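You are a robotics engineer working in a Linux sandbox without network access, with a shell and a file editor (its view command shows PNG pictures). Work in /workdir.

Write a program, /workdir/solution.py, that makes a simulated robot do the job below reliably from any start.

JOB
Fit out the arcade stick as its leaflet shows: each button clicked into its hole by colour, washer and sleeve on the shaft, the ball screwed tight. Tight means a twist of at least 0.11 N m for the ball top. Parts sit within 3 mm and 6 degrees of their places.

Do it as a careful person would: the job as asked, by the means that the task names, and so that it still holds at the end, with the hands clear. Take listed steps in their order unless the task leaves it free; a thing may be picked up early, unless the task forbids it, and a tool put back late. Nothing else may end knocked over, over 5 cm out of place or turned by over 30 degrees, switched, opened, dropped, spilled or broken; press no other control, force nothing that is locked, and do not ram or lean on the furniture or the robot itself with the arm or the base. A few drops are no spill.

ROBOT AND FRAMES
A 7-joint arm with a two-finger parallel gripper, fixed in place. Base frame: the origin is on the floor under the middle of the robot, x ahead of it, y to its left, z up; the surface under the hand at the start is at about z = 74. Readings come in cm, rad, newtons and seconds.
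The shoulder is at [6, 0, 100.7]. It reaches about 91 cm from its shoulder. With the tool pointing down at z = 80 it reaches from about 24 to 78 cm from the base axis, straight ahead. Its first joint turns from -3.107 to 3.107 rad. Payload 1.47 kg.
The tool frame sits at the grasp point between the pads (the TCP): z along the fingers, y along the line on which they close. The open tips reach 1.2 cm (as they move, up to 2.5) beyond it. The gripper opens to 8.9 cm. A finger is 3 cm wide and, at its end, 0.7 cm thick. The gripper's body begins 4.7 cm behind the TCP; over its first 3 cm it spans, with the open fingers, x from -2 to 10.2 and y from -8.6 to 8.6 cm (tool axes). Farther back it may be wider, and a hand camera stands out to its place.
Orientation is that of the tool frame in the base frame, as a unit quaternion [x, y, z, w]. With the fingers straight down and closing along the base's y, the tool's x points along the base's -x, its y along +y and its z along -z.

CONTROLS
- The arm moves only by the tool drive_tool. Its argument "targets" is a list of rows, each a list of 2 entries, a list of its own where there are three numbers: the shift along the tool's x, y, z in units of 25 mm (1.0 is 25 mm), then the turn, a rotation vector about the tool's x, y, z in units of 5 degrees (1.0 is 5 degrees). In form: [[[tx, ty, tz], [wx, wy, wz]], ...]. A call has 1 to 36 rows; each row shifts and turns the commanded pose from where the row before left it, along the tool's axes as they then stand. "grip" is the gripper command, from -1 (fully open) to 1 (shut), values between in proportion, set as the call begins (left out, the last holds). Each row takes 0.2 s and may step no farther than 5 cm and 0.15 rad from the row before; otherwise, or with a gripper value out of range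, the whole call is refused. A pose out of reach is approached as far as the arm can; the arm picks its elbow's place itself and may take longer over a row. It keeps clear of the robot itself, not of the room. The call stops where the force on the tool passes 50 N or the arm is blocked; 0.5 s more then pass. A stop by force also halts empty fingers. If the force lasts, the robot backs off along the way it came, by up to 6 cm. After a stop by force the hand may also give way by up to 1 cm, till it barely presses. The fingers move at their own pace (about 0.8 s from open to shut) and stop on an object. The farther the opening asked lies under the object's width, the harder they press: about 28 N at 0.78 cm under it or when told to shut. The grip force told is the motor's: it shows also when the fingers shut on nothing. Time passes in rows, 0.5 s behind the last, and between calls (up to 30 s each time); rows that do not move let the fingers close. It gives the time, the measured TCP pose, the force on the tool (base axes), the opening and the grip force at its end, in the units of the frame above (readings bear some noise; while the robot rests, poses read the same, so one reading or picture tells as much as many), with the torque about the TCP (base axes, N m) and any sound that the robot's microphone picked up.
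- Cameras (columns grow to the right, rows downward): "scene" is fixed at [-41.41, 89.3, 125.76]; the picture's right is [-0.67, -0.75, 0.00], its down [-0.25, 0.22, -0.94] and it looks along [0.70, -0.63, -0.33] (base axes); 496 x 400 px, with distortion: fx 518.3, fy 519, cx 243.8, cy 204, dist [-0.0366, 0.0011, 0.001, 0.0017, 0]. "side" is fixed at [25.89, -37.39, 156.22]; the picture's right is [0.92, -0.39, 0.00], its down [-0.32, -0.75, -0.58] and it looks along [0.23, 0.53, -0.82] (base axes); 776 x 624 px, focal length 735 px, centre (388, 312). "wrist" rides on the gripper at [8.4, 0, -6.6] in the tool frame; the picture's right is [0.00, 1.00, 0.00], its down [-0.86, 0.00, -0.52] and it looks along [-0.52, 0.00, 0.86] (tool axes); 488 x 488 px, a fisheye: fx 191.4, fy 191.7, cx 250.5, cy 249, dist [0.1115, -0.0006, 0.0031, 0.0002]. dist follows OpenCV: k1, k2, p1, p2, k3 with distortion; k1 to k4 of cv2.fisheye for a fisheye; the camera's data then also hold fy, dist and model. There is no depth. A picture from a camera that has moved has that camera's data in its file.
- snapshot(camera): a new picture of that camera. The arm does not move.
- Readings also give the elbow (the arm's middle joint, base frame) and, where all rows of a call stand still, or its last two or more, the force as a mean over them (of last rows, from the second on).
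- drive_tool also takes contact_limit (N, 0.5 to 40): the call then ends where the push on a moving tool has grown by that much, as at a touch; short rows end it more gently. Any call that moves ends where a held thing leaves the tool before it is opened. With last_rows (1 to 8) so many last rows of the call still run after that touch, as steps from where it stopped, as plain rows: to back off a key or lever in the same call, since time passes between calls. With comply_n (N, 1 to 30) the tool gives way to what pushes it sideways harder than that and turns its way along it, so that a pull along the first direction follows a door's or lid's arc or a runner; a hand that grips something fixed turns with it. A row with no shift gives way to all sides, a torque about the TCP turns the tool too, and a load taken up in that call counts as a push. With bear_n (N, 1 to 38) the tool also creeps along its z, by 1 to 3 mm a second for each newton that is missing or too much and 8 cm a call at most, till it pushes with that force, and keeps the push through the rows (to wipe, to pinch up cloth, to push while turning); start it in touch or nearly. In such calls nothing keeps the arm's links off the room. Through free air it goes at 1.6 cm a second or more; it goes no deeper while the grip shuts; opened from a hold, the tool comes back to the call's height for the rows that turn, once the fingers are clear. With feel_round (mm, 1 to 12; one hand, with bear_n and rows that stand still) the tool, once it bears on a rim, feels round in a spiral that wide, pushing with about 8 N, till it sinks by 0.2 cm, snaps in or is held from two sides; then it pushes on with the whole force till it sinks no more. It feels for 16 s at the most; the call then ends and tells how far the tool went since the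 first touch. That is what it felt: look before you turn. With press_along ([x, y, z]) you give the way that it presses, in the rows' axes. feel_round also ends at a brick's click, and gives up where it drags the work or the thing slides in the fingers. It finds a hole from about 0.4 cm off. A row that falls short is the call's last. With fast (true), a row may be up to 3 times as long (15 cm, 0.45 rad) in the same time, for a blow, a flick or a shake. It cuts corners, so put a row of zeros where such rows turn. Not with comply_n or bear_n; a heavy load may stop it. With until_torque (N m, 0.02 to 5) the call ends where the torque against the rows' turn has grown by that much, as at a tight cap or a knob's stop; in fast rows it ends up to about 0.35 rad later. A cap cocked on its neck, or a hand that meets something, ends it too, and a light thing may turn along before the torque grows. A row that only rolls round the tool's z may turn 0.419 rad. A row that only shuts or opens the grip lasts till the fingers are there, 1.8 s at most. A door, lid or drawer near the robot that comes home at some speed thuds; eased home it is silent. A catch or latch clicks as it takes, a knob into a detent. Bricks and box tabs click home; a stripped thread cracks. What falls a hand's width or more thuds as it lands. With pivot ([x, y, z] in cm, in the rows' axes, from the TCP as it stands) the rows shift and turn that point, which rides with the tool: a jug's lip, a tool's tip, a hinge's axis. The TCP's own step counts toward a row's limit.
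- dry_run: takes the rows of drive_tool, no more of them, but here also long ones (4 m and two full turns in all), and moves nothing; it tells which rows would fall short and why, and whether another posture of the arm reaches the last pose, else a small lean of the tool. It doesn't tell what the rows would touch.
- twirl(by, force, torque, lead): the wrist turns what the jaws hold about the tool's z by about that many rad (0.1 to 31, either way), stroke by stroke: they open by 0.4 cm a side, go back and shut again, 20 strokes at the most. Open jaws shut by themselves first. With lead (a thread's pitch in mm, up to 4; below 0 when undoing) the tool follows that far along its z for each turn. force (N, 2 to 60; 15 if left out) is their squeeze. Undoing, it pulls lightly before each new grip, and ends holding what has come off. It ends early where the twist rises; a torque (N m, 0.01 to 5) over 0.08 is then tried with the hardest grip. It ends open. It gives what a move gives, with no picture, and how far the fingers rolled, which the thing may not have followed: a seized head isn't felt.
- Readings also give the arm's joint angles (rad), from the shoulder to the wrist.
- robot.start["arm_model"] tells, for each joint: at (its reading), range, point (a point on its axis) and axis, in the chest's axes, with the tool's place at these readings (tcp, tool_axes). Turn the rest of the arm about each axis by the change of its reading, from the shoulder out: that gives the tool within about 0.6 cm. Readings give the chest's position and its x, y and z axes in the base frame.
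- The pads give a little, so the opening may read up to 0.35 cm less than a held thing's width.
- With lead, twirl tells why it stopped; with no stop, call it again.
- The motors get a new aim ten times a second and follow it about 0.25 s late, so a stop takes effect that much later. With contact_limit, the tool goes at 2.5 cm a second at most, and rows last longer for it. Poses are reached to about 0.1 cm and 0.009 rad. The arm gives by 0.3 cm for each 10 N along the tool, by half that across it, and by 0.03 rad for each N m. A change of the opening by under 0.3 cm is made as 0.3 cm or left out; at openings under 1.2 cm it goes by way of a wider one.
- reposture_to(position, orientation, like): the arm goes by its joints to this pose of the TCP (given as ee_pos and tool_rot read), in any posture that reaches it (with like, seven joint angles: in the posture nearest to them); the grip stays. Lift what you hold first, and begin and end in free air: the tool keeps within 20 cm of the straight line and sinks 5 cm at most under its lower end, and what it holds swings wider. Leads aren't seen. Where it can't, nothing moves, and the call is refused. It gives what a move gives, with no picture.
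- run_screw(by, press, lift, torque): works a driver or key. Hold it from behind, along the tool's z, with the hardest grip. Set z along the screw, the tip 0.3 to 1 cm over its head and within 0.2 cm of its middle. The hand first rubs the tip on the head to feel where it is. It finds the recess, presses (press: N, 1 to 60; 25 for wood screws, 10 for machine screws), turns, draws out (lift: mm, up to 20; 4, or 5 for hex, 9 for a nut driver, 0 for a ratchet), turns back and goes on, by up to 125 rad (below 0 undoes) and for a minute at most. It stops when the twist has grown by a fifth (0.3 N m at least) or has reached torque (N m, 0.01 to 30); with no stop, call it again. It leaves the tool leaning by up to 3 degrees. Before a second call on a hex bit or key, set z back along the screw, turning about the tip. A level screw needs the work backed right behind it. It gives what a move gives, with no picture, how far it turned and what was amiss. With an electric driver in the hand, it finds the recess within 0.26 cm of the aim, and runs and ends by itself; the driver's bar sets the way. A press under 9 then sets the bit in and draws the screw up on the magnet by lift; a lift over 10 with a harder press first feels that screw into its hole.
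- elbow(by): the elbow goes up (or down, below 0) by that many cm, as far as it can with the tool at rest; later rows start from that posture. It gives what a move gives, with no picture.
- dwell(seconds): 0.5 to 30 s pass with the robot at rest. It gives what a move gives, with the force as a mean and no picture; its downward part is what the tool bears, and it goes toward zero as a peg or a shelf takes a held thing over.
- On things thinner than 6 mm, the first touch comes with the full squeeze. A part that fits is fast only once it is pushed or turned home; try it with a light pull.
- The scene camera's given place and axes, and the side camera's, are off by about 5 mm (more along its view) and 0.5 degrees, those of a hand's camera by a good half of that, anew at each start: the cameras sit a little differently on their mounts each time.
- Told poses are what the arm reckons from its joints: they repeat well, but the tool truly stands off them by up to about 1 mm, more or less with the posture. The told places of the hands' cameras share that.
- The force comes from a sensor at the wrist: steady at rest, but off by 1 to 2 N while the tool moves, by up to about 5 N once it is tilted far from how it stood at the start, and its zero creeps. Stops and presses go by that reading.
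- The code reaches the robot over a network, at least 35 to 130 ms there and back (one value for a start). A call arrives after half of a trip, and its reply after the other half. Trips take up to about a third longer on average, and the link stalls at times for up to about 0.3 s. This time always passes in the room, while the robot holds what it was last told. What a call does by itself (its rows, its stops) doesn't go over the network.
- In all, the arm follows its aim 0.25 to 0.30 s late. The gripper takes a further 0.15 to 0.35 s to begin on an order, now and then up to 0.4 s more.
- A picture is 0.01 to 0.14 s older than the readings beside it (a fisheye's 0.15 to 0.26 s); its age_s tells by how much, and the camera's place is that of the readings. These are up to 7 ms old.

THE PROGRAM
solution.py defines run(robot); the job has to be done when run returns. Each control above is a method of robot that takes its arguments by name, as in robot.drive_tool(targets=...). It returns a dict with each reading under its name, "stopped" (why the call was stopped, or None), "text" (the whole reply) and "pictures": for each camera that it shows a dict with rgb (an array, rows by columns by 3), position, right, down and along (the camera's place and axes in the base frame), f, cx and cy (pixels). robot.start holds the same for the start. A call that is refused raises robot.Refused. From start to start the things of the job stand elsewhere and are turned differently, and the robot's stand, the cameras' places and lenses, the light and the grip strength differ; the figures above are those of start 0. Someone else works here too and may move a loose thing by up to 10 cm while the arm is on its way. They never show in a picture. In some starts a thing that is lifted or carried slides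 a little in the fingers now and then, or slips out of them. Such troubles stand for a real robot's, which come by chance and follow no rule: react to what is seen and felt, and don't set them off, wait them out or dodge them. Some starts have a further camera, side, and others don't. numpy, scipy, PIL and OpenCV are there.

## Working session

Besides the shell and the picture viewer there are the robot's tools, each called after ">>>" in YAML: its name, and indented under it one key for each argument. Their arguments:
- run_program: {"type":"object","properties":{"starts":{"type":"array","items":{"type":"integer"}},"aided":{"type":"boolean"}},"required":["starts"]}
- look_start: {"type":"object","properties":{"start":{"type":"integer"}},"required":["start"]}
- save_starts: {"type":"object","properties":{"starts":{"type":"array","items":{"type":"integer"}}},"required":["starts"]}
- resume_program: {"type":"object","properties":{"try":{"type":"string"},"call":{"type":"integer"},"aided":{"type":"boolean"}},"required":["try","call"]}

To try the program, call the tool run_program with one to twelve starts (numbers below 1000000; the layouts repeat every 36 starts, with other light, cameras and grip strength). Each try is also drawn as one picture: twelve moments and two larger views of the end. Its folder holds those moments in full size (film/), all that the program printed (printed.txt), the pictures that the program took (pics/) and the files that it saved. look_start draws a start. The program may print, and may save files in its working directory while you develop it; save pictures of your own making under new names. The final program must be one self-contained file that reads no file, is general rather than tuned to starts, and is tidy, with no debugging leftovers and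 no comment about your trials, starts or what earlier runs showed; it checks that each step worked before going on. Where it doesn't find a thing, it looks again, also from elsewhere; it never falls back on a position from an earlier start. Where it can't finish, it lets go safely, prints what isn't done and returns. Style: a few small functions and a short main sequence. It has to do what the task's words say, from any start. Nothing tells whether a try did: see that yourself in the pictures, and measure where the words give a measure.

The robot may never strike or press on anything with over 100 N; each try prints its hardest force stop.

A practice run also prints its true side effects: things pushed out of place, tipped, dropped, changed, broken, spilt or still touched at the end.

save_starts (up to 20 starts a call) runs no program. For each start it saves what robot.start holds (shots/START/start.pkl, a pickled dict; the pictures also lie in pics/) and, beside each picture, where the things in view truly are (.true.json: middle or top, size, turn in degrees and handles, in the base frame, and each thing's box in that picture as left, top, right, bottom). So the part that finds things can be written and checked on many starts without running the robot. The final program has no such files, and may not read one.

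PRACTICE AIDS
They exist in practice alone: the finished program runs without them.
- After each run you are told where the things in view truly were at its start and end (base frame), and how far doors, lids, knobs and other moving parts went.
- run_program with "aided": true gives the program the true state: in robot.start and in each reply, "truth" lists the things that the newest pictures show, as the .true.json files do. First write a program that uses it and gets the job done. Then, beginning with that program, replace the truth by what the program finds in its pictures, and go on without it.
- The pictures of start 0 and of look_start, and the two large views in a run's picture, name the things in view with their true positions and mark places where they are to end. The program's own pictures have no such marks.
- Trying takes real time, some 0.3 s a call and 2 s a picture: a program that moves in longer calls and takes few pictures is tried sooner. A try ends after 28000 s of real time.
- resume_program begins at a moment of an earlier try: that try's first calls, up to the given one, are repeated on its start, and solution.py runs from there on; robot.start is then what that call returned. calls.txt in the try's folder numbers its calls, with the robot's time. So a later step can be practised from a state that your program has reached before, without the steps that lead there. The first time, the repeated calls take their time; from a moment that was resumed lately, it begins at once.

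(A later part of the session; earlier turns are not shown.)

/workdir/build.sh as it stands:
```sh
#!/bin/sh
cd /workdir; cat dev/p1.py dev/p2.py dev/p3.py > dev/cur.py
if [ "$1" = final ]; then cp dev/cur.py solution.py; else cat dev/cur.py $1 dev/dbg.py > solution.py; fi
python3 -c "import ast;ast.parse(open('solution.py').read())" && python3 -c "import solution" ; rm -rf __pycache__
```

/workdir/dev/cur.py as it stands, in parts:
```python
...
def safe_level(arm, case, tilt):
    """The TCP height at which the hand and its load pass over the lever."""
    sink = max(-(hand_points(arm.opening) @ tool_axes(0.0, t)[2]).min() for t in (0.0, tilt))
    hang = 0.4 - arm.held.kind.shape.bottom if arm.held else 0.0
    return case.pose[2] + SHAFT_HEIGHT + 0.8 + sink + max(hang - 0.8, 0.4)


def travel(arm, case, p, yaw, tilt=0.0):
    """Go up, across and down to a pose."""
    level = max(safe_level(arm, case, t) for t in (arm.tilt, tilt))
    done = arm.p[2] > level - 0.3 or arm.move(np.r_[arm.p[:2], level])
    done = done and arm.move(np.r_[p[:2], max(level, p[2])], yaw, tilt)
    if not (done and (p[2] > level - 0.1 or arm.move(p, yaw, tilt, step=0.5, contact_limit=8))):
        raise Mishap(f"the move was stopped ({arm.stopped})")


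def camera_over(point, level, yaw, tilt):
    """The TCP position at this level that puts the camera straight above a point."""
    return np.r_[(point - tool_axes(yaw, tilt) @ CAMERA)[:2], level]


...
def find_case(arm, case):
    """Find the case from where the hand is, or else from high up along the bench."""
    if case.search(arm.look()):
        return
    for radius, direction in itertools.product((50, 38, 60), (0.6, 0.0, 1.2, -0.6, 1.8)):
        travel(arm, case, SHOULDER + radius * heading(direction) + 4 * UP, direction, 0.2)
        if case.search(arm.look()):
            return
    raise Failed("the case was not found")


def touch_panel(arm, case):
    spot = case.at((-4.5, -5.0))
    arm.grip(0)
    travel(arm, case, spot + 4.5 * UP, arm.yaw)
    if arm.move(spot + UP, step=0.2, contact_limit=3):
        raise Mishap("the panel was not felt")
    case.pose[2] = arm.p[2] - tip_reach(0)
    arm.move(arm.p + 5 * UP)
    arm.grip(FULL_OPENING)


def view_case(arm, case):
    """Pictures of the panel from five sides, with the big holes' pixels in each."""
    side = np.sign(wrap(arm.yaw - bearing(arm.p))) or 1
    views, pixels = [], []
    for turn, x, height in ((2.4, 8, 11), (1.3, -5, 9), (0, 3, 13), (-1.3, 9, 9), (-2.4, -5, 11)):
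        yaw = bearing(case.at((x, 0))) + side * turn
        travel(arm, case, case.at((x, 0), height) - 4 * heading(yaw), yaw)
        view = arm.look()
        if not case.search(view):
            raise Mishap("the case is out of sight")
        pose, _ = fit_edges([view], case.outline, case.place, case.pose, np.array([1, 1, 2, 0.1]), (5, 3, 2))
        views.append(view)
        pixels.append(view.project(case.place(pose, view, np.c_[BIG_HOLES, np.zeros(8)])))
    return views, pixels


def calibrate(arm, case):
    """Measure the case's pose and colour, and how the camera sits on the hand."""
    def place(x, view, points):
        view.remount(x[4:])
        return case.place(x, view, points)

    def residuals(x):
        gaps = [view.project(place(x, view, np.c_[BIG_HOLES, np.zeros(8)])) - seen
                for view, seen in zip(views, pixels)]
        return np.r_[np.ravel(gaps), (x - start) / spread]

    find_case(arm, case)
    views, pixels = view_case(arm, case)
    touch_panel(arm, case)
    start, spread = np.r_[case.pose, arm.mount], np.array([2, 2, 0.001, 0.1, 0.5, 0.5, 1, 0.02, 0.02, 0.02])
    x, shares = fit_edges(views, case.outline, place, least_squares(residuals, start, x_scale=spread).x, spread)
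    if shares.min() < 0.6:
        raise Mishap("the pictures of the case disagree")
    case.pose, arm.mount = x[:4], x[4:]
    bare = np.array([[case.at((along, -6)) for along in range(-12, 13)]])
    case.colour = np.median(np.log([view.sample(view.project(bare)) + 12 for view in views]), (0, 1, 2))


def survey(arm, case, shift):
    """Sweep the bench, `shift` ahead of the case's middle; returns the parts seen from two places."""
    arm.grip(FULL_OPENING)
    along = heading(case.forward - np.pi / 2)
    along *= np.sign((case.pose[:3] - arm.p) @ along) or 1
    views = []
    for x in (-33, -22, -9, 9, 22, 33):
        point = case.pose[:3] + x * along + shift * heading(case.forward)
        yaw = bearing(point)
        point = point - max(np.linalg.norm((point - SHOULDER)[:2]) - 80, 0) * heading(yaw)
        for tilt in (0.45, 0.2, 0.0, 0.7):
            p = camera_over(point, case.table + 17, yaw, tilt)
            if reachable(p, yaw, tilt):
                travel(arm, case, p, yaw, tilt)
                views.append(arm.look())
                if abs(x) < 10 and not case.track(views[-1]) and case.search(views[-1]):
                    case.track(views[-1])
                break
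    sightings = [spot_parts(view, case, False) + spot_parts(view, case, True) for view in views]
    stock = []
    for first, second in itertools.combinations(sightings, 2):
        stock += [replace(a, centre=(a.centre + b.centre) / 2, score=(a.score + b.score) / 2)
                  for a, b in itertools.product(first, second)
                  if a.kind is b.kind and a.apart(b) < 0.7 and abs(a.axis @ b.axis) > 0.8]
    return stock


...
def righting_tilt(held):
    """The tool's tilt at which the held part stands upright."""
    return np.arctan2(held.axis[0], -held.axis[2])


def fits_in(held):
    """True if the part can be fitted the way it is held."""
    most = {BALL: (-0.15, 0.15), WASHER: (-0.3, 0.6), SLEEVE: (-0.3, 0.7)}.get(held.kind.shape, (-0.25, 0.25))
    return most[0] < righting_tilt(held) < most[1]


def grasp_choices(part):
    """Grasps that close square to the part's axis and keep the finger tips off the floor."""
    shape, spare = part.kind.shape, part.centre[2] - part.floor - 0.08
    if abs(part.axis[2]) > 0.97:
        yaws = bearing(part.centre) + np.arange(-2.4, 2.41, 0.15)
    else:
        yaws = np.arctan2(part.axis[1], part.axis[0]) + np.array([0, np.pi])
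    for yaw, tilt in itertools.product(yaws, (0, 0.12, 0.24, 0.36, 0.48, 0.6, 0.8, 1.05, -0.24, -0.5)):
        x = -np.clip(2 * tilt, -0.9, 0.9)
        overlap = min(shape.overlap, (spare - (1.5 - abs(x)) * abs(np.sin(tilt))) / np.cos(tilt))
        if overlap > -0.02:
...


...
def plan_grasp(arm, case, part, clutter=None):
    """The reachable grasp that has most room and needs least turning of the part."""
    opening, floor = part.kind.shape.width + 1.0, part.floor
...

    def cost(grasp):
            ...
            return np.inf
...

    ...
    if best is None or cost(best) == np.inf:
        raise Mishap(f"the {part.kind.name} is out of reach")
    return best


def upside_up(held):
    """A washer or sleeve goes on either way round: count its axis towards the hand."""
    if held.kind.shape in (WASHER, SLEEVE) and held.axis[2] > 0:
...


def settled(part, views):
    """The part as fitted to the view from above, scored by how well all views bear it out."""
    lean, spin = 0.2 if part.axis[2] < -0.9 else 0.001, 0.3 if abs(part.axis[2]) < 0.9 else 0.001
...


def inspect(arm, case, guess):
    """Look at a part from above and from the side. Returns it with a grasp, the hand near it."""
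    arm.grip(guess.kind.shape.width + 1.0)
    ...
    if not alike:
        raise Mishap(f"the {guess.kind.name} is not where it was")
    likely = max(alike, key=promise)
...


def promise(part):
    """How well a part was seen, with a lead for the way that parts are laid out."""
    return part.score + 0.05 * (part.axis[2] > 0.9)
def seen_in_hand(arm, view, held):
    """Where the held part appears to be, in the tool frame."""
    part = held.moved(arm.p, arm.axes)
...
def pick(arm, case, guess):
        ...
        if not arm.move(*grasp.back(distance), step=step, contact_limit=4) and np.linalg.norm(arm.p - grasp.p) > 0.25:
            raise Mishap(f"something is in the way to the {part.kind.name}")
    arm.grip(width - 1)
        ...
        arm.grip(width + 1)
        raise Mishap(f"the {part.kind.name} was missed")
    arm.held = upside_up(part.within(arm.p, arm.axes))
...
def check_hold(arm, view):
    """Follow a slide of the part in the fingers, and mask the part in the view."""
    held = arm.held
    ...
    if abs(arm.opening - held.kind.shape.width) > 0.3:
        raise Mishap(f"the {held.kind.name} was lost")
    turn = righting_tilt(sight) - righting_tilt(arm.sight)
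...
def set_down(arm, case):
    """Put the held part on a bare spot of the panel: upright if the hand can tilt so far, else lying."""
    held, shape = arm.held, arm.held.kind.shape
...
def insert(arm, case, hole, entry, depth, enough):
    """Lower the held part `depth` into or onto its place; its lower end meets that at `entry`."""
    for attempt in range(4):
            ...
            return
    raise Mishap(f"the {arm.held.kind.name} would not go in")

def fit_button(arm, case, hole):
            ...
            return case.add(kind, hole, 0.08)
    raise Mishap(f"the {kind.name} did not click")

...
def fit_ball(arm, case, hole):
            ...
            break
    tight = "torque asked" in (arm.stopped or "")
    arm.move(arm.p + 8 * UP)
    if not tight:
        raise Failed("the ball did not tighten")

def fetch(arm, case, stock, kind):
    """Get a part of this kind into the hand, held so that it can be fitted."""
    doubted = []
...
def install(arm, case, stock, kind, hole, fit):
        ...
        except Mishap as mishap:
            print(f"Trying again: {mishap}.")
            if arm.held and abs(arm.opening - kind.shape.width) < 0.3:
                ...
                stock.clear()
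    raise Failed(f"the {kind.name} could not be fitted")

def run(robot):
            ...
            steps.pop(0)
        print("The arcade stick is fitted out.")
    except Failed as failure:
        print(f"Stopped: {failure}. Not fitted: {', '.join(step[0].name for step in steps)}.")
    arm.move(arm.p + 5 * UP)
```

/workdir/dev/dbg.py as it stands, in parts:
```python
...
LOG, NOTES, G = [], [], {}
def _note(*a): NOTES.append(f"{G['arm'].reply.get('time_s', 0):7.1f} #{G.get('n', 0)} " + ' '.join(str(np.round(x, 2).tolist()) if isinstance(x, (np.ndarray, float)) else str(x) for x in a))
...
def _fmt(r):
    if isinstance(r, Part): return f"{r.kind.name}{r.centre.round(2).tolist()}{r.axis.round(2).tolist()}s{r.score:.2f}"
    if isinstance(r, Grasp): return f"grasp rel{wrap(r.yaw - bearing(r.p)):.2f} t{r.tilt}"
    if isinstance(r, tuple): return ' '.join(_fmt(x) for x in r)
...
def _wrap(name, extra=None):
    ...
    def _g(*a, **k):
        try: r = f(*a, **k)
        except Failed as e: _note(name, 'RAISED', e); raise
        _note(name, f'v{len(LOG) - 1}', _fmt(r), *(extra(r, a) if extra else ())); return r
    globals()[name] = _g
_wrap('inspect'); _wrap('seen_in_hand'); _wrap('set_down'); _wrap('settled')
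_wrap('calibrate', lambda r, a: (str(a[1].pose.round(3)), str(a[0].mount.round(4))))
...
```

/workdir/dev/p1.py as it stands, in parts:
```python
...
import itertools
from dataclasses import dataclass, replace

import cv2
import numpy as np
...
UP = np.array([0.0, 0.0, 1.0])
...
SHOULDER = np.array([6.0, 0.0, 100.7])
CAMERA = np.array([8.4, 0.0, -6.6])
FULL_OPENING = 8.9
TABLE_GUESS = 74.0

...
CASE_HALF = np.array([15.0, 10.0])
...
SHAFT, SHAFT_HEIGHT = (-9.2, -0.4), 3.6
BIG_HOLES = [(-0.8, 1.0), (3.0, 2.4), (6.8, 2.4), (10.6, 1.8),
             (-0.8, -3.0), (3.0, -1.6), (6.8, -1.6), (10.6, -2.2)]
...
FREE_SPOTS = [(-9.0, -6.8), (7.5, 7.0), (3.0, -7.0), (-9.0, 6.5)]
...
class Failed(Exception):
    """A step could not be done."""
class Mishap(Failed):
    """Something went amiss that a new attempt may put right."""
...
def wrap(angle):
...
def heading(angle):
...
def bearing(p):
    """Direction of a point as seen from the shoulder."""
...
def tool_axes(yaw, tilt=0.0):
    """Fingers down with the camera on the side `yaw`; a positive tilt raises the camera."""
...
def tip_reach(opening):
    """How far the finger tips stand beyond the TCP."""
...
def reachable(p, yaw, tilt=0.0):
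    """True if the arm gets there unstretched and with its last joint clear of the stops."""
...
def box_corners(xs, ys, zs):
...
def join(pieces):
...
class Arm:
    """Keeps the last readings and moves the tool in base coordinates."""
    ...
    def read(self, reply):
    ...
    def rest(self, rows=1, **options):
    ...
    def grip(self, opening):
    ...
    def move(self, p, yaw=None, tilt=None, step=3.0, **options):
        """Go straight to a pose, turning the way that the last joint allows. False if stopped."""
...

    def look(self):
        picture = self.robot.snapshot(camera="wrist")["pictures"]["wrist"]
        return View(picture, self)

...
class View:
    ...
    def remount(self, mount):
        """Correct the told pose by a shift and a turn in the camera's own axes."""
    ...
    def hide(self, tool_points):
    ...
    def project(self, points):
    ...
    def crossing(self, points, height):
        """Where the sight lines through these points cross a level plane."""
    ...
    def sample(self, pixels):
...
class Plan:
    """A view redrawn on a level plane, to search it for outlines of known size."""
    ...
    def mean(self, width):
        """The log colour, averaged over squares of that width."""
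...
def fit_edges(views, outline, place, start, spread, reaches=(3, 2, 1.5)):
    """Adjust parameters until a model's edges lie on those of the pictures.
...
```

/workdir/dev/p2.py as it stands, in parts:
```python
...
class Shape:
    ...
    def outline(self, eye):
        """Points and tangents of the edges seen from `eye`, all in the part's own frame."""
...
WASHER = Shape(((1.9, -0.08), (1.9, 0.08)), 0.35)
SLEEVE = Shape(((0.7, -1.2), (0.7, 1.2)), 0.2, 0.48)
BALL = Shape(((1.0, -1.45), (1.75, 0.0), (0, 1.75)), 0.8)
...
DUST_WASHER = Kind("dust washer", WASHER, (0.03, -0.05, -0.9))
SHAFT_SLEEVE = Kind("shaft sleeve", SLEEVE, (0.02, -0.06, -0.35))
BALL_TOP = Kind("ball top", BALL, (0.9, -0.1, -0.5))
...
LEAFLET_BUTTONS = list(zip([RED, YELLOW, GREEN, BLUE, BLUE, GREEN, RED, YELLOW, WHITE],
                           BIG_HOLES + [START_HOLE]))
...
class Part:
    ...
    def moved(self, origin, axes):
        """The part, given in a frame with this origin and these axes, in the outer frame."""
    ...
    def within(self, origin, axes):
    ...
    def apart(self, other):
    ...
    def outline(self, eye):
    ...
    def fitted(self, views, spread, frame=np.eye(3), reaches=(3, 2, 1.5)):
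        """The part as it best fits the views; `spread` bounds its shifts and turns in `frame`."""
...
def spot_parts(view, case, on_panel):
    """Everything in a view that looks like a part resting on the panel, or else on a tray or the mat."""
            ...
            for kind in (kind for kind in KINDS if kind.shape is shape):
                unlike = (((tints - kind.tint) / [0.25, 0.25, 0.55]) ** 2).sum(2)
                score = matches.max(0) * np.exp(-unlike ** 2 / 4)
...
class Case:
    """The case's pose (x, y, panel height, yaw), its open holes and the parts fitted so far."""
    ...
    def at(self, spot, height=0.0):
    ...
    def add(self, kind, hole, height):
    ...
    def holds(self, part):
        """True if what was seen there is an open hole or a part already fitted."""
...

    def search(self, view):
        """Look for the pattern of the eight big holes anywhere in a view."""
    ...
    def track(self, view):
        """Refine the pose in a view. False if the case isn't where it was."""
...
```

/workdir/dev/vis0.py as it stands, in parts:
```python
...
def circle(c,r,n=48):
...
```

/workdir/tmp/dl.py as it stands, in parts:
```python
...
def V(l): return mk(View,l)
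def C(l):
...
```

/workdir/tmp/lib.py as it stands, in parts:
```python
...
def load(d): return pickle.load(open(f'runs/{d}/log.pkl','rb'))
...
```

```bash
cd /workdir && cp dev/p3.py dev/p3_old.py && python3 - <<'E'
import re
p='dev/p1.py'; s=open(p).read()
s=s.replace('''    def look(self):
        picture = self.robot''','''    def holds(self, shape):
        """True if the fingers stand as far apart as that shape is wide; the pads give a little."""
        return -0.4 < self.opening - shape.width < 0.12

    def look(self):
        self.rest()
        picture = self.robot''')
open(p,'w').write(s)
p='dev/p2.py'; s=open(p).read()
s=s.replace('(0.02, -0.06, -0.35))','(0.02, -0.06, -0.15))').replace('[0.25, 0.25, 0.55]','[0.25, 0.25, 0.65]')
s=s.replace('''    def search(self, view):''','''    def overhang(self, points):
        """How far these points reach into where the leaflet may lean, close behind the case."""
        ahead = (points - self.pose[:3]) @ heading(self.forward) - 0.55 * (points[:, 2] - self.table)
        return max(ahead.max() - CASE_HALF[1], 0)

    def search(self, view):''')
open(p,'w').write(s)
p='dev/dbg.py'; s=open(p).read()
s=s.replace('''def look(self):
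    rep =''','''def look(self):
    self.rest()
    rep =''')
open(p,'w').write(s)
E
cat > dev/p3.py <<'E'


# ---------------------------------------------------------------- getting about

@dataclass
class Pose:
    p: np.ndarray
    yaw: float
    tilt: float

    @property
    def axes(self):
        return tool_axes(self.yaw, self.tilt)

    @property
    def wrist(self):
        """The yaw as the last joint has to make it."""
        return wrap(self.yaw - bearing(self.p))

    def back(self, distance):
        return self.p - distance * self.axes[:, 2], self.yaw, self.tilt

    def placed(self, tool_points):
        return self.p + tool_points @ self.axes.T


def block_points(*spans):
    return box_corners(*(np.linspace(*span, 5) for span in spans))


@cache
def finger_points(opening):
    half, tip = opening / 2, tip_reach(opening)
    return np.vstack([block_points((-1.5, 1.5), side * (half + np.array([0, 0.7])), (tip - 2, tip))
                      for side in (-1, 1)])


@cache
def hand_points(opening):
    """Points that fill out the fingers' links, the gripper's body and the camera, in the tool frame."""
    half, tip = opening / 2, tip_reach(opening)
    blocks = [((-2.3, 2.3), (-5, 5), (-9, -4.5)), ((-4, 4), (-5.5, 5.5), (-28, -11)),
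              ((-6, -3), (-2.5, 2.5), (-13, -8)), ((7, 11), (-1.6, 1.6), (-10, -5.5))]
    for side in (-1, 1):
        blocks += [((-1.5, 1.5), side * (half + np.array([0, 1.8])), (tip - 5, tip - 2.2)),
                   ((-1, 1), side * (half + np.array([0, 4.2])), (-7, tip - 6))]
    return np.vstack([block_points(*block) for block in blocks])


def safe_level(arm, case, tilt):
    """The TCP height at which the hand and its load pass over the lever."""
    points = np.vstack([finger_points(arm.opening), hand_points(arm.opening)])
    sink = max(-(points @ tool_axes(0.0, t)[2]).min() for t in (0.0, tilt))
    hang = 0.4 - arm.held.kind.shape.bottom if arm.held else 0.0
    return case.pose[2] + SHAFT_HEIGHT + 0.8 + sink + max(hang - 0.8, 0.4)


def travel(arm, case, p, yaw, tilt=0.0):
    """Go up, across and down to a pose."""
    level = max(safe_level(arm, case, t) for t in (arm.tilt, tilt))
    done = arm.p[2] > level - 0.3 or arm.move(np.r_[arm.p[:2], level])
    done = done and arm.move(np.r_[p[:2], max(level, p[2])], yaw, tilt)
    if not (done and (p[2] > level - 0.1 or arm.move(p, yaw, tilt, step=0.5, contact_limit=8))):
        raise Mishap(f"the move was stopped ({arm.stopped})")


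def camera_over(point, level, yaw, tilt):
    """The TCP position at this level that puts the camera straight above a point."""
    return np.r_[(point - tool_axes(yaw, tilt) @ CAMERA)[:2], level]


def look_down(arm, case, point, yaw, tilt=0.0):
    tilt = np.clip(tilt, 0, 0.5)
    p = camera_over(point, safe_level(arm, case, tilt), yaw, tilt)
    while not reachable(p, yaw, tilt) and np.linalg.norm(p - SHOULDER) > 50:
        p -= heading(bearing(p))
    travel(arm, case, p, yaw, tilt)
    return arm.look()


def awkwardness(arm, case, pose, opening):
    """The cost of working at a pose: endless out of reach, high near the case, table or leaflet."""
    lifted = np.r_[pose.back(5)[0][:2], case.pose[2] + 8]
    if not all(reachable(p, pose.yaw, pose.tilt) for p in (pose.p, lifted)):
        return np.inf
    hand, fingers = pose.placed(hand_points(opening)), pose.placed(finger_points(opening))
    room = min(case.room(hand), hand[:, 2].min() - case.table - 1.2,
               case.room(fingers) if pose.p[2] < case.pose[2] else np.inf)
    looking = fingers + camera_over(pose.p, lifted[2], pose.yaw, 0.0) - pose.p
    return (20 * max(0.8 - room, 0) + 0.3 * case.overhang(np.vstack([hand, looking]))
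            + 0.1 * abs(pose.wrist - wrap(arm.yaw - bearing(arm.p))))


# ---------------------------------------------------------------- finding things

def find_case(arm, case):
    """Find the case from where the hand is, or else from high up along the bench."""
    if case.search(arm.look()):
        return
    for radius, direction in itertools.product((50, 38, 60), (0.6, 0.0, 1.2, -0.6, 1.8)):
        travel(arm, case, SHOULDER + radius * heading(direction) + 4 * UP, direction, 0.2)
        if case.search(arm.look()):
            return
    raise Failed("the case was not found")


def touch_panel(arm, case):
    spot = case.at((-4.5, -5.0))
    arm.grip(0)
    travel(arm, case, spot + 4.5 * UP, arm.yaw)
    if arm.move(spot + UP, step=0.2, contact_limit=3):
        raise Mishap("the panel was not felt")
    case.pose[2] = arm.p[2] - tip_reach(0)
    arm.move(arm.p + 5 * UP)


def view_case(arm, case):
    """Pictures of the panel from five sides, with the big holes' pixels in each."""
    side = np.sign(wrap(arm.yaw - bearing(arm.p))) or 1
    views, pixels = [], []
    arm.grip(FULL_OPENING)
    for turn, x, height in ((2.4, 8, 11), (1.3, -5, 9), (0, 3, 13), (-1.3, 9, 9), (-2.4, -5, 11)):
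        yaw = bearing(case.at((x, 0))) + side * turn
        travel(arm, case, case.at((x, 0), height) - 4 * heading(yaw), yaw)
        view = arm.look()
        if not case.search(view):
            raise Mishap("the case is out of sight")
        pose, _ = fit_edges([view], case.outline, case.place, case.pose, np.array([1, 1, 2, 0.1]), (5, 3, 2))
        views.append(view)
        pixels.append(view.project(case.place(pose, view, np.c_[BIG_HOLES, np.zeros(8)])))
    return views, pixels


def calibrate(arm, case):
    """Measure the case's pose and colour, and how the camera sits on the hand."""
    def place(x, view, points):
        view.remount(x[4:])
        return case.place(x, view, points)

    def residuals(x):
        gaps = [view.project(place(x, view, np.c_[BIG_HOLES, np.zeros(8)])) - seen
                for view, seen in zip(views, pixels)]
        return np.r_[np.ravel(gaps), (x - start) / spread]

    find_case(arm, case)
    views, pixels = view_case(arm, case)
    touch_panel(arm, case)
    start, spread = np.r_[case.pose, arm.mount], np.array([2, 2, 0.001, 0.1, 0.5, 0.5, 1, 0.02, 0.02, 0.02])
    x, shares = fit_edges(views, case.outline, place, least_squares(residuals, start, x_scale=spread).x, spread)
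    if shares.min() < 0.6:
        raise Mishap("the pictures of the case disagree")
    case.pose, arm.mount = x[:4], x[4:]
    bare = np.array([[case.at((along, -6)) for along in range(-12, 13)]])
    case.colour = np.median(np.log([view.sample(view.project(bare)) + 12 for view in views]), (0, 1, 2))


def survey(arm, case, shift):
    """Sweep the bench, `shift` ahead of the case's middle; returns the parts seen from two places."""
    arm.grip(FULL_OPENING)
    along = heading(case.forward - np.pi / 2)
    along *= np.sign((case.pose[:3] - arm.p) @ along) or 1
    views = []
    for x in (-33, -22, -9, 9, 22, 33):
        point = case.pose[:3] + x * along + shift * heading(case.forward)
        yaw = bearing(point)
        point = point - max(np.linalg.norm((point - SHOULDER)[:2]) - 80, 0) * heading(yaw)
        for tilt in (0.45, 0.2, 0.0, 0.7):
            p = camera_over(point, case.table + 17, yaw, tilt)
            if reachable(p, yaw, tilt):
                travel(arm, case, p, yaw, tilt)
                views.append(arm.look())
                if abs(x) < 10 and not case.track(views[-1]) and case.search(views[-1]):
                    case.track(views[-1])
                break
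    sightings = [spot_parts(view, case, False) + spot_parts(view, case, True) for view in views]
    parts = []
    for first, second in itertools.combinations(sightings, 2):
        parts += [replace(a, centre=(a.centre + b.centre) / 2, score=(a.score + b.score) / 2)
                  for a, b in itertools.product(first, second)
                  if a.kind is b.kind and a.apart(b) < 0.7 and abs(a.axis @ b.axis) > 0.8]
    return [part for part in parts if part.score > 0.5]


def promise(part):
    """How well a part was seen, with a lead for the way that parts are laid out."""
    return part.score + 0.05 * (part.axis[2] > 0.9)


class Stock:
    """The loose parts as last seen, and the sightings and grasps that came to nothing."""

    def __init__(self):
        self.parts, self.doubts, self.misses = [], [], []
        self.shifts = itertools.cycle((0, -8, 6))

    def take(self, arm, case, kind):
        """Strike off and return the likeliest part of a kind, sweeping the bench if none is known."""
        for _ in range(3):
            if any(part.kind is kind for part in self.parts):
                break
            self.parts = survey(arm, case, next(self.shifts))
        choices = [part for part in self.parts if part.kind is kind]
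        if not choices:
            raise Failed(f"no {kind.name} was found")
        guess = max(choices, key=lambda part: promise(part) - 0.15 * sum(part.apart(d) < 2 for d in self.doubts))
        self.parts = [part for part in self.parts if np.hypot(*(part.centre - guess.centre)[:2]) > 2]
        return guess


# ---------------------------------------------------------------- taking a part

def righting_tilt(held):
    """The tool's tilt at which the held part stands upright."""
    return np.arctan2(held.axis[0], -held.axis[2])


def upside_up(held):
    """A washer or sleeve goes on either way round: count its axis towards the hand."""
    if held.kind.shape in (WASHER, SLEEVE) and held.axis[2] > 0:
        return replace(held, axis=-held.axis)
    return held


def fits_in(held):
    """True if the part can be fitted the way it is held."""
    least, most = {BALL: (-0.15, 0.15), WASHER: (-0.4, 0.6), SLEEVE: (-0.8, 1.15)}.get(held.kind.shape, (-0.3, 0.3))
    return least < righting_tilt(held) < most


def grasp_choices(part):
    """Grasps that close square to the part's axis and keep the finger tips off the floor."""
    shape, spare = part.kind.shape, part.centre[2] - part.floor - 0.08
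    upright = abs(part.axis[2]) > 0.97
    if upright:
        yaws = bearing(part.centre) + np.arange(-2.55, 2.56, 0.15)
    else:
        yaws = np.arctan2(part.axis[1], part.axis[0]) + np.array([0, np.pi])
    slides = (0,) if shape is not SLEEVE else (0, 0.45) if upright else (0, -0.5, 0.5)
    for yaw, tilt, slide in itertools.product(yaws, (0, 0.12, 0.24, 0.36, 0.48, 0.64, 0.8, -0.24, -0.5), slides):
        needed = 1.5 - (spare - shape.overlap * np.cos(tilt)) / max(abs(np.sin(tilt)), 0.01)
        x = -np.sign(tilt) * np.clip(2 * abs(tilt) if upright else needed, 0, 0.9)
        overlap = min(shape.overlap, (spare - (1.5 - abs(x)) * abs(np.sin(tilt))) / np.cos(tilt))
        if overlap > -0.02:
            centre = part.centre + slide * part.axis
            yield Pose(centre - tool_axes(yaw, tilt) @ [x, 0, tip_reach(shape.width) - overlap], yaw, tilt)


def crowding(view, part):
    """A function that tells how much a grasp is hindered by what a view shows round the part."""
    plan = Plan(view, np.r_[part.centre[:2], part.floor + 0.9], 7, 0.1)
    corner = plan.points[0, 0]
    own = (view.crossing(part.outline(view.eye)[0], corner[2]) - corner)[:, :2] / plan.cell
    mask = cv2.fillConvexPoly(np.zeros(plan.field.shape), cv2.convexHull(own.round().astype(np.int32)), 1)
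    edges = np.clip((abs(plan.field) - 0.8) / 0.15, 0, 1) * (1 - cv2.dilate(mask, np.ones((7, 7))))
    edges = cv2.GaussianBlur(edges, None, 2)
    # The washer's rails run along its tray, and the fingers have to close across them.
    grain = np.angle(plan.field[np.linalg.norm(plan.points - part.centre, axis=2) < 6.5].mean()) / 2

    def cost(grasp):
        tips = grasp.placed(finger_points(part.kind.shape.width + FINGER_PLAY))
        under = map_coordinates(edges, ((tips - corner) / plan.cell).T[1::-1], order=1)
        low = tips[:, 2] < part.floor + 1.35
        return (3 * under.mean() + 8 * (under * low).max()
                + 20 * (part.kind.shape is WASHER) * np.cos(grasp.yaw - grain) ** 2)

    return cost


def plan_grasp(arm, case, stock, part, crowded=None):
    """The reachable grasp that has most room and needs least turning of the part."""
    def cost(grasp):
        held = upside_up(part.within(grasp.p, grasp.axes))
        tilt = righting_tilt(held)
        turning = 2 * abs(grasp.tilt) + (0 if fits_in(held) else 4 + 4 * max(-0.8 - tilt, tilt - 1.15, 0))
        repeats = sum(np.linalg.norm(grasp.p - miss.p) < 1.5 and np.trace(grasp.axes.T @ miss.axes) > 2.9
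                      for miss in stock.misses)
        return (awkwardness(arm, case, grasp, part.kind.shape.width + FINGER_PLAY) + turning + 2 * repeats
                + 0.2 * abs(abs(grasp.wrist) - 1.6) + 0.3 * abs(held.centre @ held.axis + grip_depth)
                + (crowded(grasp) if crowded else 0))

    grip_depth = tip_reach(part.kind.shape.width) - part.kind.shape.overlap
    best = min(grasp_choices(part), key=cost, default=None)
    if best is None or cost(best) == np.inf:
        raise Mishap(f"the {part.kind.name} is out of reach")
    return best


def settled(part, views):
    """The part as fitted to the view from above, scored by how well all views bear it out."""
    lean, spin = 0.2 if part.axis[2] < -0.9 else 0.001, 0.3 if abs(part.axis[2]) < 0.9 else 0.001
    free = part.fitted(views, [0.5, 0.5, 0.5, lean, lean, spin])
    rise = abs(free.centre[2] - part.centre[2])
    score = min((part.score + free.score) / 2, free.score + 0.1) - 0.125 * rise
    if rise > 0.7:
        return replace(free, score=score)
    fit = replace(part, axis=free.axis).fitted(views[:1], [0.3, 0.3] + [0.001] * 4, reaches=(2, 1.5))
    return replace(fit, score=score)


def inspect(arm, case, stock, guess):
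    """Look at a part from above and from the side. Returns it with a grasp, the hand near it."""
    arm.grip(guess.kind.shape.width + FINGER_PLAY)
    grasp = plan_grasp(arm, case, stock, guess)
    above = look_down(arm, case, guess.centre, grasp.yaw, grasp.tilt)
    rivals = [part for part in spot_parts(above, case, guess.floor > case.table + 3)
              if np.hypot(*(part.centre - guess.centre)[:2]) < 1.5]
    likely = max((part for part in rivals if part.kind is guess.kind), key=promise, default=None)
    if likely is None:
        raise Mishap(f"the {guess.kind.name} is not where it was")
    crowded = crowding(above, likely)
    travel(arm, case, *plan_grasp(arm, case, stock, likely, crowded).back(3.5))
    views = [above, arm.look()]
    part = max((settled(rival, views) for rival in rivals), key=promise)
    if part.kind is not guess.kind or part.score < 0.5:
        raise Mishap(f"the {guess.kind.name} is not there at a closer look")
    return part, plan_grasp(arm, case, stock, part, crowded)


def seen_in_hand(arm, view, held):
    """Where the held part appears to be, in the tool frame."""
    part = held.moved(arm.p, arm.axes)
    fit = part.fitted([view], [0.02, 0.3, 0.3, 0.001, 0.1, 0.001], arm.axes, (4, 2.5, 1.5))
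    return fit.within(arm.p, arm.axes)


def pick(arm, case, part, grasp):
    shape = part.kind.shape
    if abs(wrap(grasp.yaw - arm.yaw)) + abs(grasp.tilt - arm.tilt) > 0.35:
        travel(arm, case, *grasp.back(3.5))
    for distance, step in ((1.2, 0.5), (0.4, 0.3), (0, 0.2)):
        if not arm.move(*grasp.back(distance), step=step, contact_limit=4) and np.linalg.norm(arm.p - grasp.p) > 0.25:
            arm.move(*grasp.back(3.5))
            raise Mishap(f"something is in the way to the {part.kind.name}")
    arm.grip(shape.width - 1)
    if not arm.holds(shape):
        arm.grip(shape.width + FINGER_PLAY)
        raise Mishap(f"the {part.kind.name} was missed")
    arm.held = upside_up(part.within(arm.p, arm.axes))
    arm.held.centre[1] = arm.held.axis[1] = 0
    arm.sight = seen_in_hand(arm, arm.look(), arm.held)
    arm.held.centre[1] = arm.sight.centre[1]
    if not (arm.move(arm.p + 1.5 * UP, step=0.5) and arm.move(arm.p - 3 * arm.axes[:, 2])):
        raise Mishap(f"the {part.kind.name} did not come up")


def check_hold(arm, view):
    """Follow a slide of the part in the fingers, and mask the part in the view."""
    held = arm.held
    if not arm.holds(held.kind.shape):
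        raise Mishap(f"the {held.kind.name} was lost")
    sight = seen_in_hand(arm, view, arm.sight)
    turn = righting_tilt(sight) - righting_tilt(arm.sight)
    if sight.apart(arm.sight) > 0.2 or abs(turn) > 0.1:
        arm.held = Part(held.kind, held.centre + sight.centre - arm.sight.centre,
                        Rotation.from_rotvec([0, -turn, 0]).apply(held.axis))
        arm.sight = sight
    view.hide(sight.outline(CAMERA)[0] * 1.08 - sight.centre * 0.08)


def let_go(arm):
    width = arm.held.kind.shape.width
    arm.held = None
    arm.grip(width + 0.7)
    arm.move(arm.p + 3 * UP, step=1)


def placing_pose(arm, case, targets, tilt, wrist=None):
    """The handiest pose at this tilt that brings the held part's centre to one of the targets."""
    poses = [Pose(target - tool_axes(yaw, tilt) @ arm.held.centre, yaw, tilt)
             for target in targets for yaw in bearing(target) + np.arange(-2.4, 2.41, 0.15)]
    return min(poses, key=lambda pose: awkwardness(arm, case, pose, arm.held.kind.shape.width + 0.7)
               + (0 if wrist is None else abs(pose.wrist - wrist)))


def set_down(arm, case):
    """Put the held part on a bare spot of the panel: upright if the hand can tilt so far, else lying."""
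    held, shape = arm.held, arm.held.kind.shape
    tilt, height = righting_tilt(held), -shape.bottom
    if not -0.9 < tilt < 1.2 or shape is SLEEVE and abs(tilt) > 0.4:
        tilt, height = tilt - np.sign(tilt) * 1.5, shape.width / 2
    pose = placing_pose(arm, case, [case.at(spot, height) for spot in FREE_SPOTS], tilt)
    travel(arm, case, pose.p + UP, pose.yaw, tilt)
    arm.move(pose.p - 0.5 * UP, pose.yaw, tilt, step=0.15, contact_limit=3)
    let_go(arm)
    return replace(held.moved(pose.p, pose.axes), score=1.0, floor=case.pose[2])


def fetch(arm, case, stock, kind):
    """Get a part of this kind into the hand, held so that it can be fitted."""
    for _ in range(4):
        stock.doubts.append(stock.take(arm, case, kind))
        part, grasp = inspect(arm, case, stock, stock.doubts[-1])
        stock.doubts.pop()
        stock.misses.append(grasp)
        pick(arm, case, part, grasp)
        stock.misses.pop()
        if fits_in(arm.held):
            return
        stock.parts.append(set_down(arm, case))
    raise Failed(f"the {kind.name} could not be turned upright")


# ---------------------------------------------------------------- fitting a part

def insert(arm, case, hole, entry, depth, enough, wrist=None):
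    """Lower the held part `depth` into or onto its place; its lower end meets that at `entry`."""
    def pose(height):
        end = arm.held.centre + shape.bottom * arm.held.axis
        return case.at(hole, entry + height) - tool_axes(yaw, tilt) @ end

    shape = arm.held.kind.shape
    for attempt in range(4):
        tilt = righting_tilt(arm.held)
        yaw = placing_pose(arm, case, [case.at(hole, entry - depth - shape.bottom)], tilt, wrist).yaw
        view = look_down(arm, case, case.at(hole), yaw, tilt)
        check_hold(arm, view)
        if not case.track(view):
            find_case(arm, case)
            continue
        if not fits_in(arm.held):
            break
        tilt = righting_tilt(arm.held)
        travel(arm, case, pose(1.5), yaw, tilt)
        for height, step in ((0.7, 0.3), (0.25, 0.2), (-depth, 0.15)):
            if not arm.move(pose(height), yaw, tilt, step=step, contact_limit=6):
                break
        if attempt and arm.holds(shape) and arm.p[2] > pose(-enough)[2]:
            arm.rest(3, bear_n=4, feel_round=2.5, press_along=(-UP @ arm.axes).tolist())
        if arm.p[2] <= pose(-enough)[2] and arm.holds(shape):
            return
    raise Mishap(f"the {arm.held.kind.name} would not go in")


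def confirm(arm, case, kind, height):
    """Check by eye that a part sits on the shaft at this height."""
    for turn in (1.3, -1.3, 0.0):
        yaw = bearing(case.at(SHAFT)) + turn * (np.sign(wrap(arm.yaw - bearing(arm.p))) or 1)
        view = look_down(arm, case, case.at(SHAFT) + 6 * heading(yaw), yaw)
        seen = Part(kind, case.at(SHAFT, height), UP).fitted([view], [0.1] * 3 + [0.001] * 3, reaches=(2, 1.5))
        if seen.score > 0.0:
            return seen
    raise Mishap(f"the {kind.name} is not on the shaft")


def fit_button(arm, case, hole):
    kind = arm.held.kind
    arm.heard = ""
    insert(arm, case, hole, 0, 0.8, 0.5)
    let_go(arm)
    arm.grip(0)
    for force in (20, 28):
        arm.move(case.at(hole, tip_reach(0) + 1.7), arm.yaw, 0.0, step=0.5, contact_limit=10)
        arm.move(case.at(hole, tip_reach(0) - 0.5), step=0.2, contact_limit=force)
        top = arm.p[2] - tip_reach(0) - case.pose[2]
        arm.move(arm.p + 3 * UP)
        if "snap" in arm.heard and top < 1.1:
            return case.add(kind, hole, 0.08)
    raise Mishap(f"the {kind.name} did not click")


def fit_washer(arm, case, hole):
    insert(arm, case, hole, SHAFT_HEIGHT, 2.8, 1.5)
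    let_go(arm)
    confirm(arm, case, DUST_WASHER, 0.1)
    case.add(DUST_WASHER, hole, 0.1)


def fit_sleeve(arm, case, hole):
    insert(arm, case, hole, SHAFT_HEIGHT, 3.1 if abs(righting_tilt(arm.held)) < 0.5 else 1.9, 1.5)
    let_go(arm)
    confirm(arm, case, SHAFT_SLEEVE, 1.4)


def fit_ball(arm, case, hole):
    insert(arm, case, hole, SHAFT_HEIGHT, 0.6, 0.15, wrist=2.4)
    arm.held = None
    for _ in range(5):
        if not arm.read(arm.robot.twirl(by=25, force=15, torque=0.16, lead=1.0)):
            break
    tight = "torque asked" in (arm.stopped or "")
    arm.move(arm.p + 5 * UP)
    confirm(arm, case, BALL_TOP, 4.3)
    if not tight:
        raise Failed("the ball did not tighten")


def install(arm, case, stock, kind, hole, fit):
    for _ in range(8):
        try:
            if arm.held:
                stock.parts.append(set_down(arm, case))
            fetch(arm, case, stock, kind)
            return fit(arm, case, hole)
        except Mishap as mishap:
            print(f"Trying again: {mishap}.")
            if not (arm.held and arm.holds(kind.shape)):
                arm.held, stock.parts = None, []
    raise Failed(f"the {kind.name} could not be fitted")


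def run(robot):
    arm, case, stock = Arm(robot), Case(), Stock()
    steps = [(kind, hole, fit_button) for kind, hole in LEAFLET_BUTTONS]
    steps += [(DUST_WASHER, SHAFT, fit_washer), (SHAFT_SLEEVE, SHAFT, fit_sleeve), (BALL_TOP, SHAFT, fit_ball)]
    try:
        calibrate(arm, case)
        while steps:
            install(arm, case, stock, *steps[0])
            steps.pop(0)
        print("The arcade stick is fitted out.")
    except Failed as failure:
        print(f"Stopped: {failure}. Not fitted: {', '.join(step[0].name for step in steps)}.")
    arm.move(arm.p + 5 * UP)
E
python3 - <<'E'
p='/workdir/dev/p1.py'; s=open(p).read()
s=s.replace("from dataclasses import dataclass, replace\n","from dataclasses import dataclass, replace\nfrom functools import cache\n")
s=s.replace("FULL_OPENING = 8.9\n","FULL_OPENING, FINGER_PLAY = 8.9, 0.9\n")
open(p,'w').write(s)
p='/workdir/dev/dbg.py'; s=open(p).read()
s=s.replace("isinstance(r, Grasp)","isinstance(r, Pose)").replace("_wrap('settled')","_wrap('settled'); _wrap('confirm'); _wrap('fetch'); _wrap('placing_pose')")
s=s.replace("except Failed as e: _note(name, 'RAISED', e); raise","except Failed as e: _note(name, 'RAISED', e, 'open', G['arm'].opening, G['arm'].p); raise")
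open(p,'w').write(s)
E
python3 --version; ./build.sh; cat > tmp/t30.py <<'E'
from dl import *
class Ar: pass
for run,idx in (('008_start20',(8+4,52,60,80)),('008_start4',(49,57)),('008_start5',(57,65))):
  L=load(run)
  for i in idx:
    l=L[i]; v=V(l); c=C(l); a=Ar(); a.yaw=np.arctan2(l['axes'][0,1],-l['axes'][1,1]); a.p=l['p']
    ps=[p for p in spot_parts(v,c,False) if np.hypot(*(p.centre-v.eye)[:2])<3]
    if not ps: print(run,i,l['tag'],'none'); continue
    p=max(ps,key=promise); t=time.time(); cr=crowding(v,p); g=plan_grasp(a,c,Stock(),p,cr)
    h=upside_up(p.within(g.p,g.axes))
    print(run,i,p.kind.name,p.centre,p.axis,round(p.score,2),'yaw',round(np.degrees(g.yaw)),'wrist',round(g.wrist,2),g.tilt,'held',h.centre,round(righting_tilt(h),2),'cr',round(cr(g),2),'awk',round(awkwardness(a,c,g,p.kind.shape.width+.9),2),round(time.time()-t,1))
E
python3 tmp/t30.py
```

```text
Python 3.13.15
008_start20 12 ball top [42.752 -7.773 75.86 ] [0. 0. 1.] 0.99 yaw -106 wrist -1.65 0 held [0.    0.    1.678] 0.0 cr 0.0 awk 0.02 0.2
008_start20 52 dust washer [49.055 41.943 75.29 ] [0. 0. 1.] 0.78 yaw 1 wrist -0.75 0 held [0.    0.    2.096] 0.0 cr 2.53 awk 0.1 0.2
008_start20 60 dust washer [48.852 41.841 75.29 ] [0. 0. 1.] 0.9 yaw 182 wrist 2.4 0 held [0.    0.    2.096] 0.0 cr 0.49 awk 0.08 0.2
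008_start20 80 shaft sleeve [53.659 49.617 74.71 ] [-0.588  0.809  0.   ] 0.88 yaw 306 wrist -1.73 -0.5 held [0.134 0.    2.57 ] 1.07 cr 7.28 awk 0.02 0.0
008_start4 49 ['pick', 'inspect', 'look_down', 'look'] none
008_start4 57 dust washer [ 8.863 68.336 75.28 ] [0. 0. 1.] 0.9 yaw 225 wrist 2.4 0 held [0.    0.    2.096] 0.0 cr 0.34 awk 0.08 0.1
008_start5 57 dust washer [49.093 37.143 75.25 ] [0. 0. 1.] 0.76 yaw -2 wrist -0.75 0 held [0.    0.    2.096] 0.0 cr 0.39 awk 0.16 0.2
008_start5 65 dust washer [50.282 37.214 75.25 ] [0. 0. 1.] 0.89 yaw 178 wrist 2.4 0 held [0.    0.    2.096] 0.0 cr 0.11 awk 0.08 0.2
```

```bash
cd /workdir && cat > tmp/t31.py <<'E'
from dl import *
class Ar: pass
L=load('008_start20'); l=L[80]; v=V(l); c=C(l); a=Ar(); a.yaw=np.arctan2(l['axes'][0,1],-l['axes'][1,1]); a.p=l['p']
p=max([p for p in spot_parts(v,c,False) if np.hypot(*(p.centre-v.eye)[:2])<3],key=promise); cr=crowding(v,p)
G=[(cr(g)+awkwardness(a,c,g,2.3),g) for g in grasp_choices(p)]
for k,g in sorted(G,key=lambda x:x[0])[:14]:
    h=upside_up(p.within(g.p,g.axes)); print(round(np.degrees(g.yaw)),g.tilt,h.centre,round(righting_tilt(h),2),round(cr(g),2),round(awkwardness(a,c,g,2.3),2))
plan=Plan(v,np.r_[p.centre[:2],74.9],7,0.1)
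im=np.clip(np.exp(plan.log)-12,0,255).astype(np.uint8)[...,::-1]; im=cv2.resize(im,None,fx=4,fy=4,interpolation=cv2.INTER_CUBIC)
e=cv2.resize((np.clip((abs(plan.field)-.8)/.15,0,1)*255).astype(np.uint8),None,fx=4,fy=4)
g=min(G,key=lambda x:x[0])[1]; T=g.placed(finger_points(2.3))
for t in T[T[:,2]<75.35]: cv2.circle(im,((t-plan.points[0,0])[:2]*40+2).astype(int).tolist(),2,(0,255,0),-1)
cv2.imwrite('tmp/o.png',np.hstack([im,cv2.cvtColor(e,cv2.COLOR_GRAY2BGR)]))
E
python3 tmp/t31.py
```

```text
306 0 [0.   0.   2.33] -1.57 6.56 0.01
306 0.12 [0.   0.   2.33] -1.45 6.72 0.01
126 0 [0.   0.   2.33] 1.57 6.56 0.33
306 -0.24 [0.   0.   2.33] 1.33 6.96 0.02
126 0.12 [0.   0.   2.33] -1.45 6.79 0.33
306 0 [-0.5   0.    2.33] -1.57 7.16 0.02
306 0.12 [-0.496  0.     2.27 ] -1.45 7.2 0.01
306 -0.24 [-0.486  0.     2.449] 1.33 7.23 0.02
126 0.24 [0.   0.   2.33] -1.33 6.96 0.33
306 -0.5 [0.134 0.    2.57 ] 1.07 7.28 0.02
306 -0.5 [0.573 0.    2.33 ] 1.07 7.29 0.02
306 -0.24 [0.486 0.    2.211] 1.33 7.3 0.01
306 -0.5 [1.012 0.    2.09 ] 1.07 7.31 0.01
306 0 [0.5  0.   2.33] -1.57 7.32 0.01
```

View /workdir/tmp/o.png

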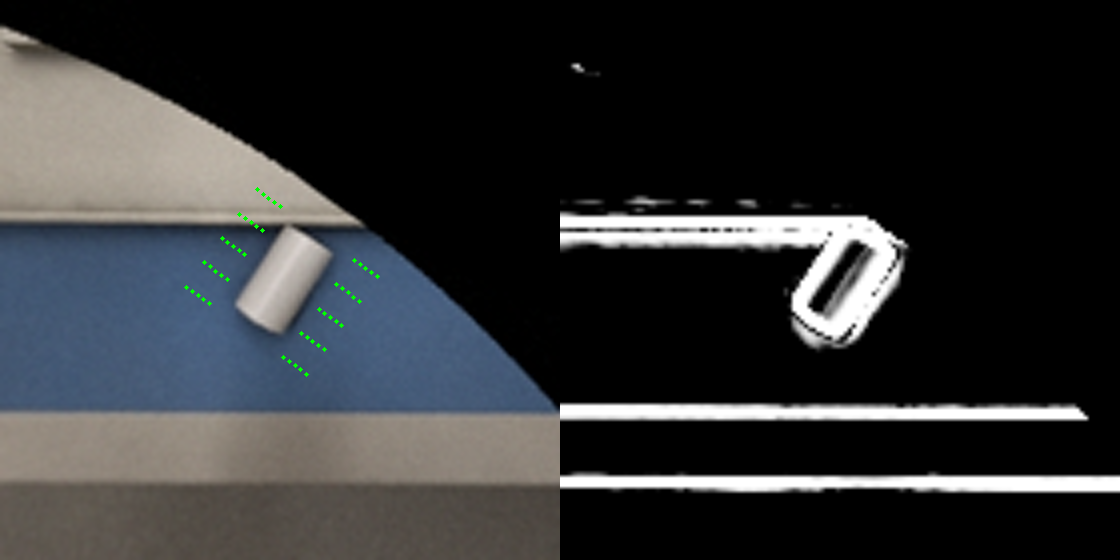

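```bash
cd /workdir && python3 - <<'E'
p='/workdir/dev/p3.py'; s=open(p).read()
s=s.replace("else (0, -0.5, 0.5)","else (0, -0.5, 0.5, -1, 1)")
s=s.replace("""        low = tips[:, 2] < part.floor + 1.35
        return (3 * under.mean() + 8 * (under * low).max()
""","""        low = under * (tips[:, 2] < part.floor + 1.35)
        return (3 * under.mean() + 60 * low.mean() + 4 * low.max()
""")
s=s.replace("np.linalg.norm(grasp.p - miss.p) < 1.5","np.linalg.norm(grasp.p - miss.p) < 0.4")
open(p,'w').write(s)
E
./build.sh; python3 tmp/t31.py | head -8;  python3 tmp/t30.py
```

```text
306 -0.5 [1.45  0.    1.851] 1.07 5.41 0.01
126 0.36 [0.665 0.    2.682] -1.21 5.26 0.33
126 0.48 [-1.429  0.     1.868] -1.09 5.53 0.33
306 0 [0.   0.   2.33] -1.57 5.89 0.01
306 0.12 [0.   0.   2.33] -1.45 5.97 0.01
306 -0.5 [-0.305  0.     2.809] 1.07 6.04 0.02
306 0 [-0.5   0.    2.33] -1.57 6.07 0.02
306 0.12 [-0.496  0.     2.27 ] -1.45 6.11 0.01
008_start20 12 ball top [42.752 -7.773 75.86 ] [0. 0. 1.] 0.99 yaw -106 wrist -1.65 0 held [0.    0.    1.678] 0.0 cr 0.0 awk 0.02 0.2
008_start20 52 dust washer [49.055 41.943 75.29 ] [0. 0. 1.] 0.78 yaw 1 wrist -0.75 0 held [0.    0.    2.096] 0.0 cr 2.12 awk 0.1 0.2
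008_start20 60 dust washer [48.852 41.841 75.29 ] [0. 0. 1.] 0.9 yaw 182 wrist 2.4 0 held [0.    0.    2.096] 0.0 cr 0.35 awk 0.08 0.2
008_start20 80 shaft sleeve [53.659 49.617 74.71 ] [-0.588  0.809  0.   ] 0.88 yaw 306 wrist -1.75 -0.5 held [1.45  0.    1.851] 1.07 cr 5.41 awk 0.01 0.0
008_start4 49 ['pick', 'inspect', 'look_down', 'look'] none
008_start4 57 dust washer [ 8.863 68.336 75.28 ] [0. 0. 1.] 0.9 yaw 225 wrist 2.4 0 held [0.    0.    2.096] 0.0 cr 0.24 awk 0.08 0.2
008_start5 57 dust washer [49.093 37.143 75.25 ] [0. 0. 1.] 0.76 yaw -2 wrist -0.75 0 held [0.    0.    2.096] 0.0 cr 0.25 awk 0.16 0.2
008_start5 65 dust washer [50.282 37.214 75.25 ] [0. 0. 1.] 0.89 yaw 178 wrist 2.4 0 held [0.    0.    2.096] 0.0 cr 0.08 awk 0.08 0.2
```

```bash
cd /workdir && sed -i 's/np.ones((7, 7))/np.ones((9, 9))/' dev/p3.py && echo "LEAFLET_BUTTONS = []" > dev/e6.py && ./build.sh dev/e6.py
```

```text
(no output)
```

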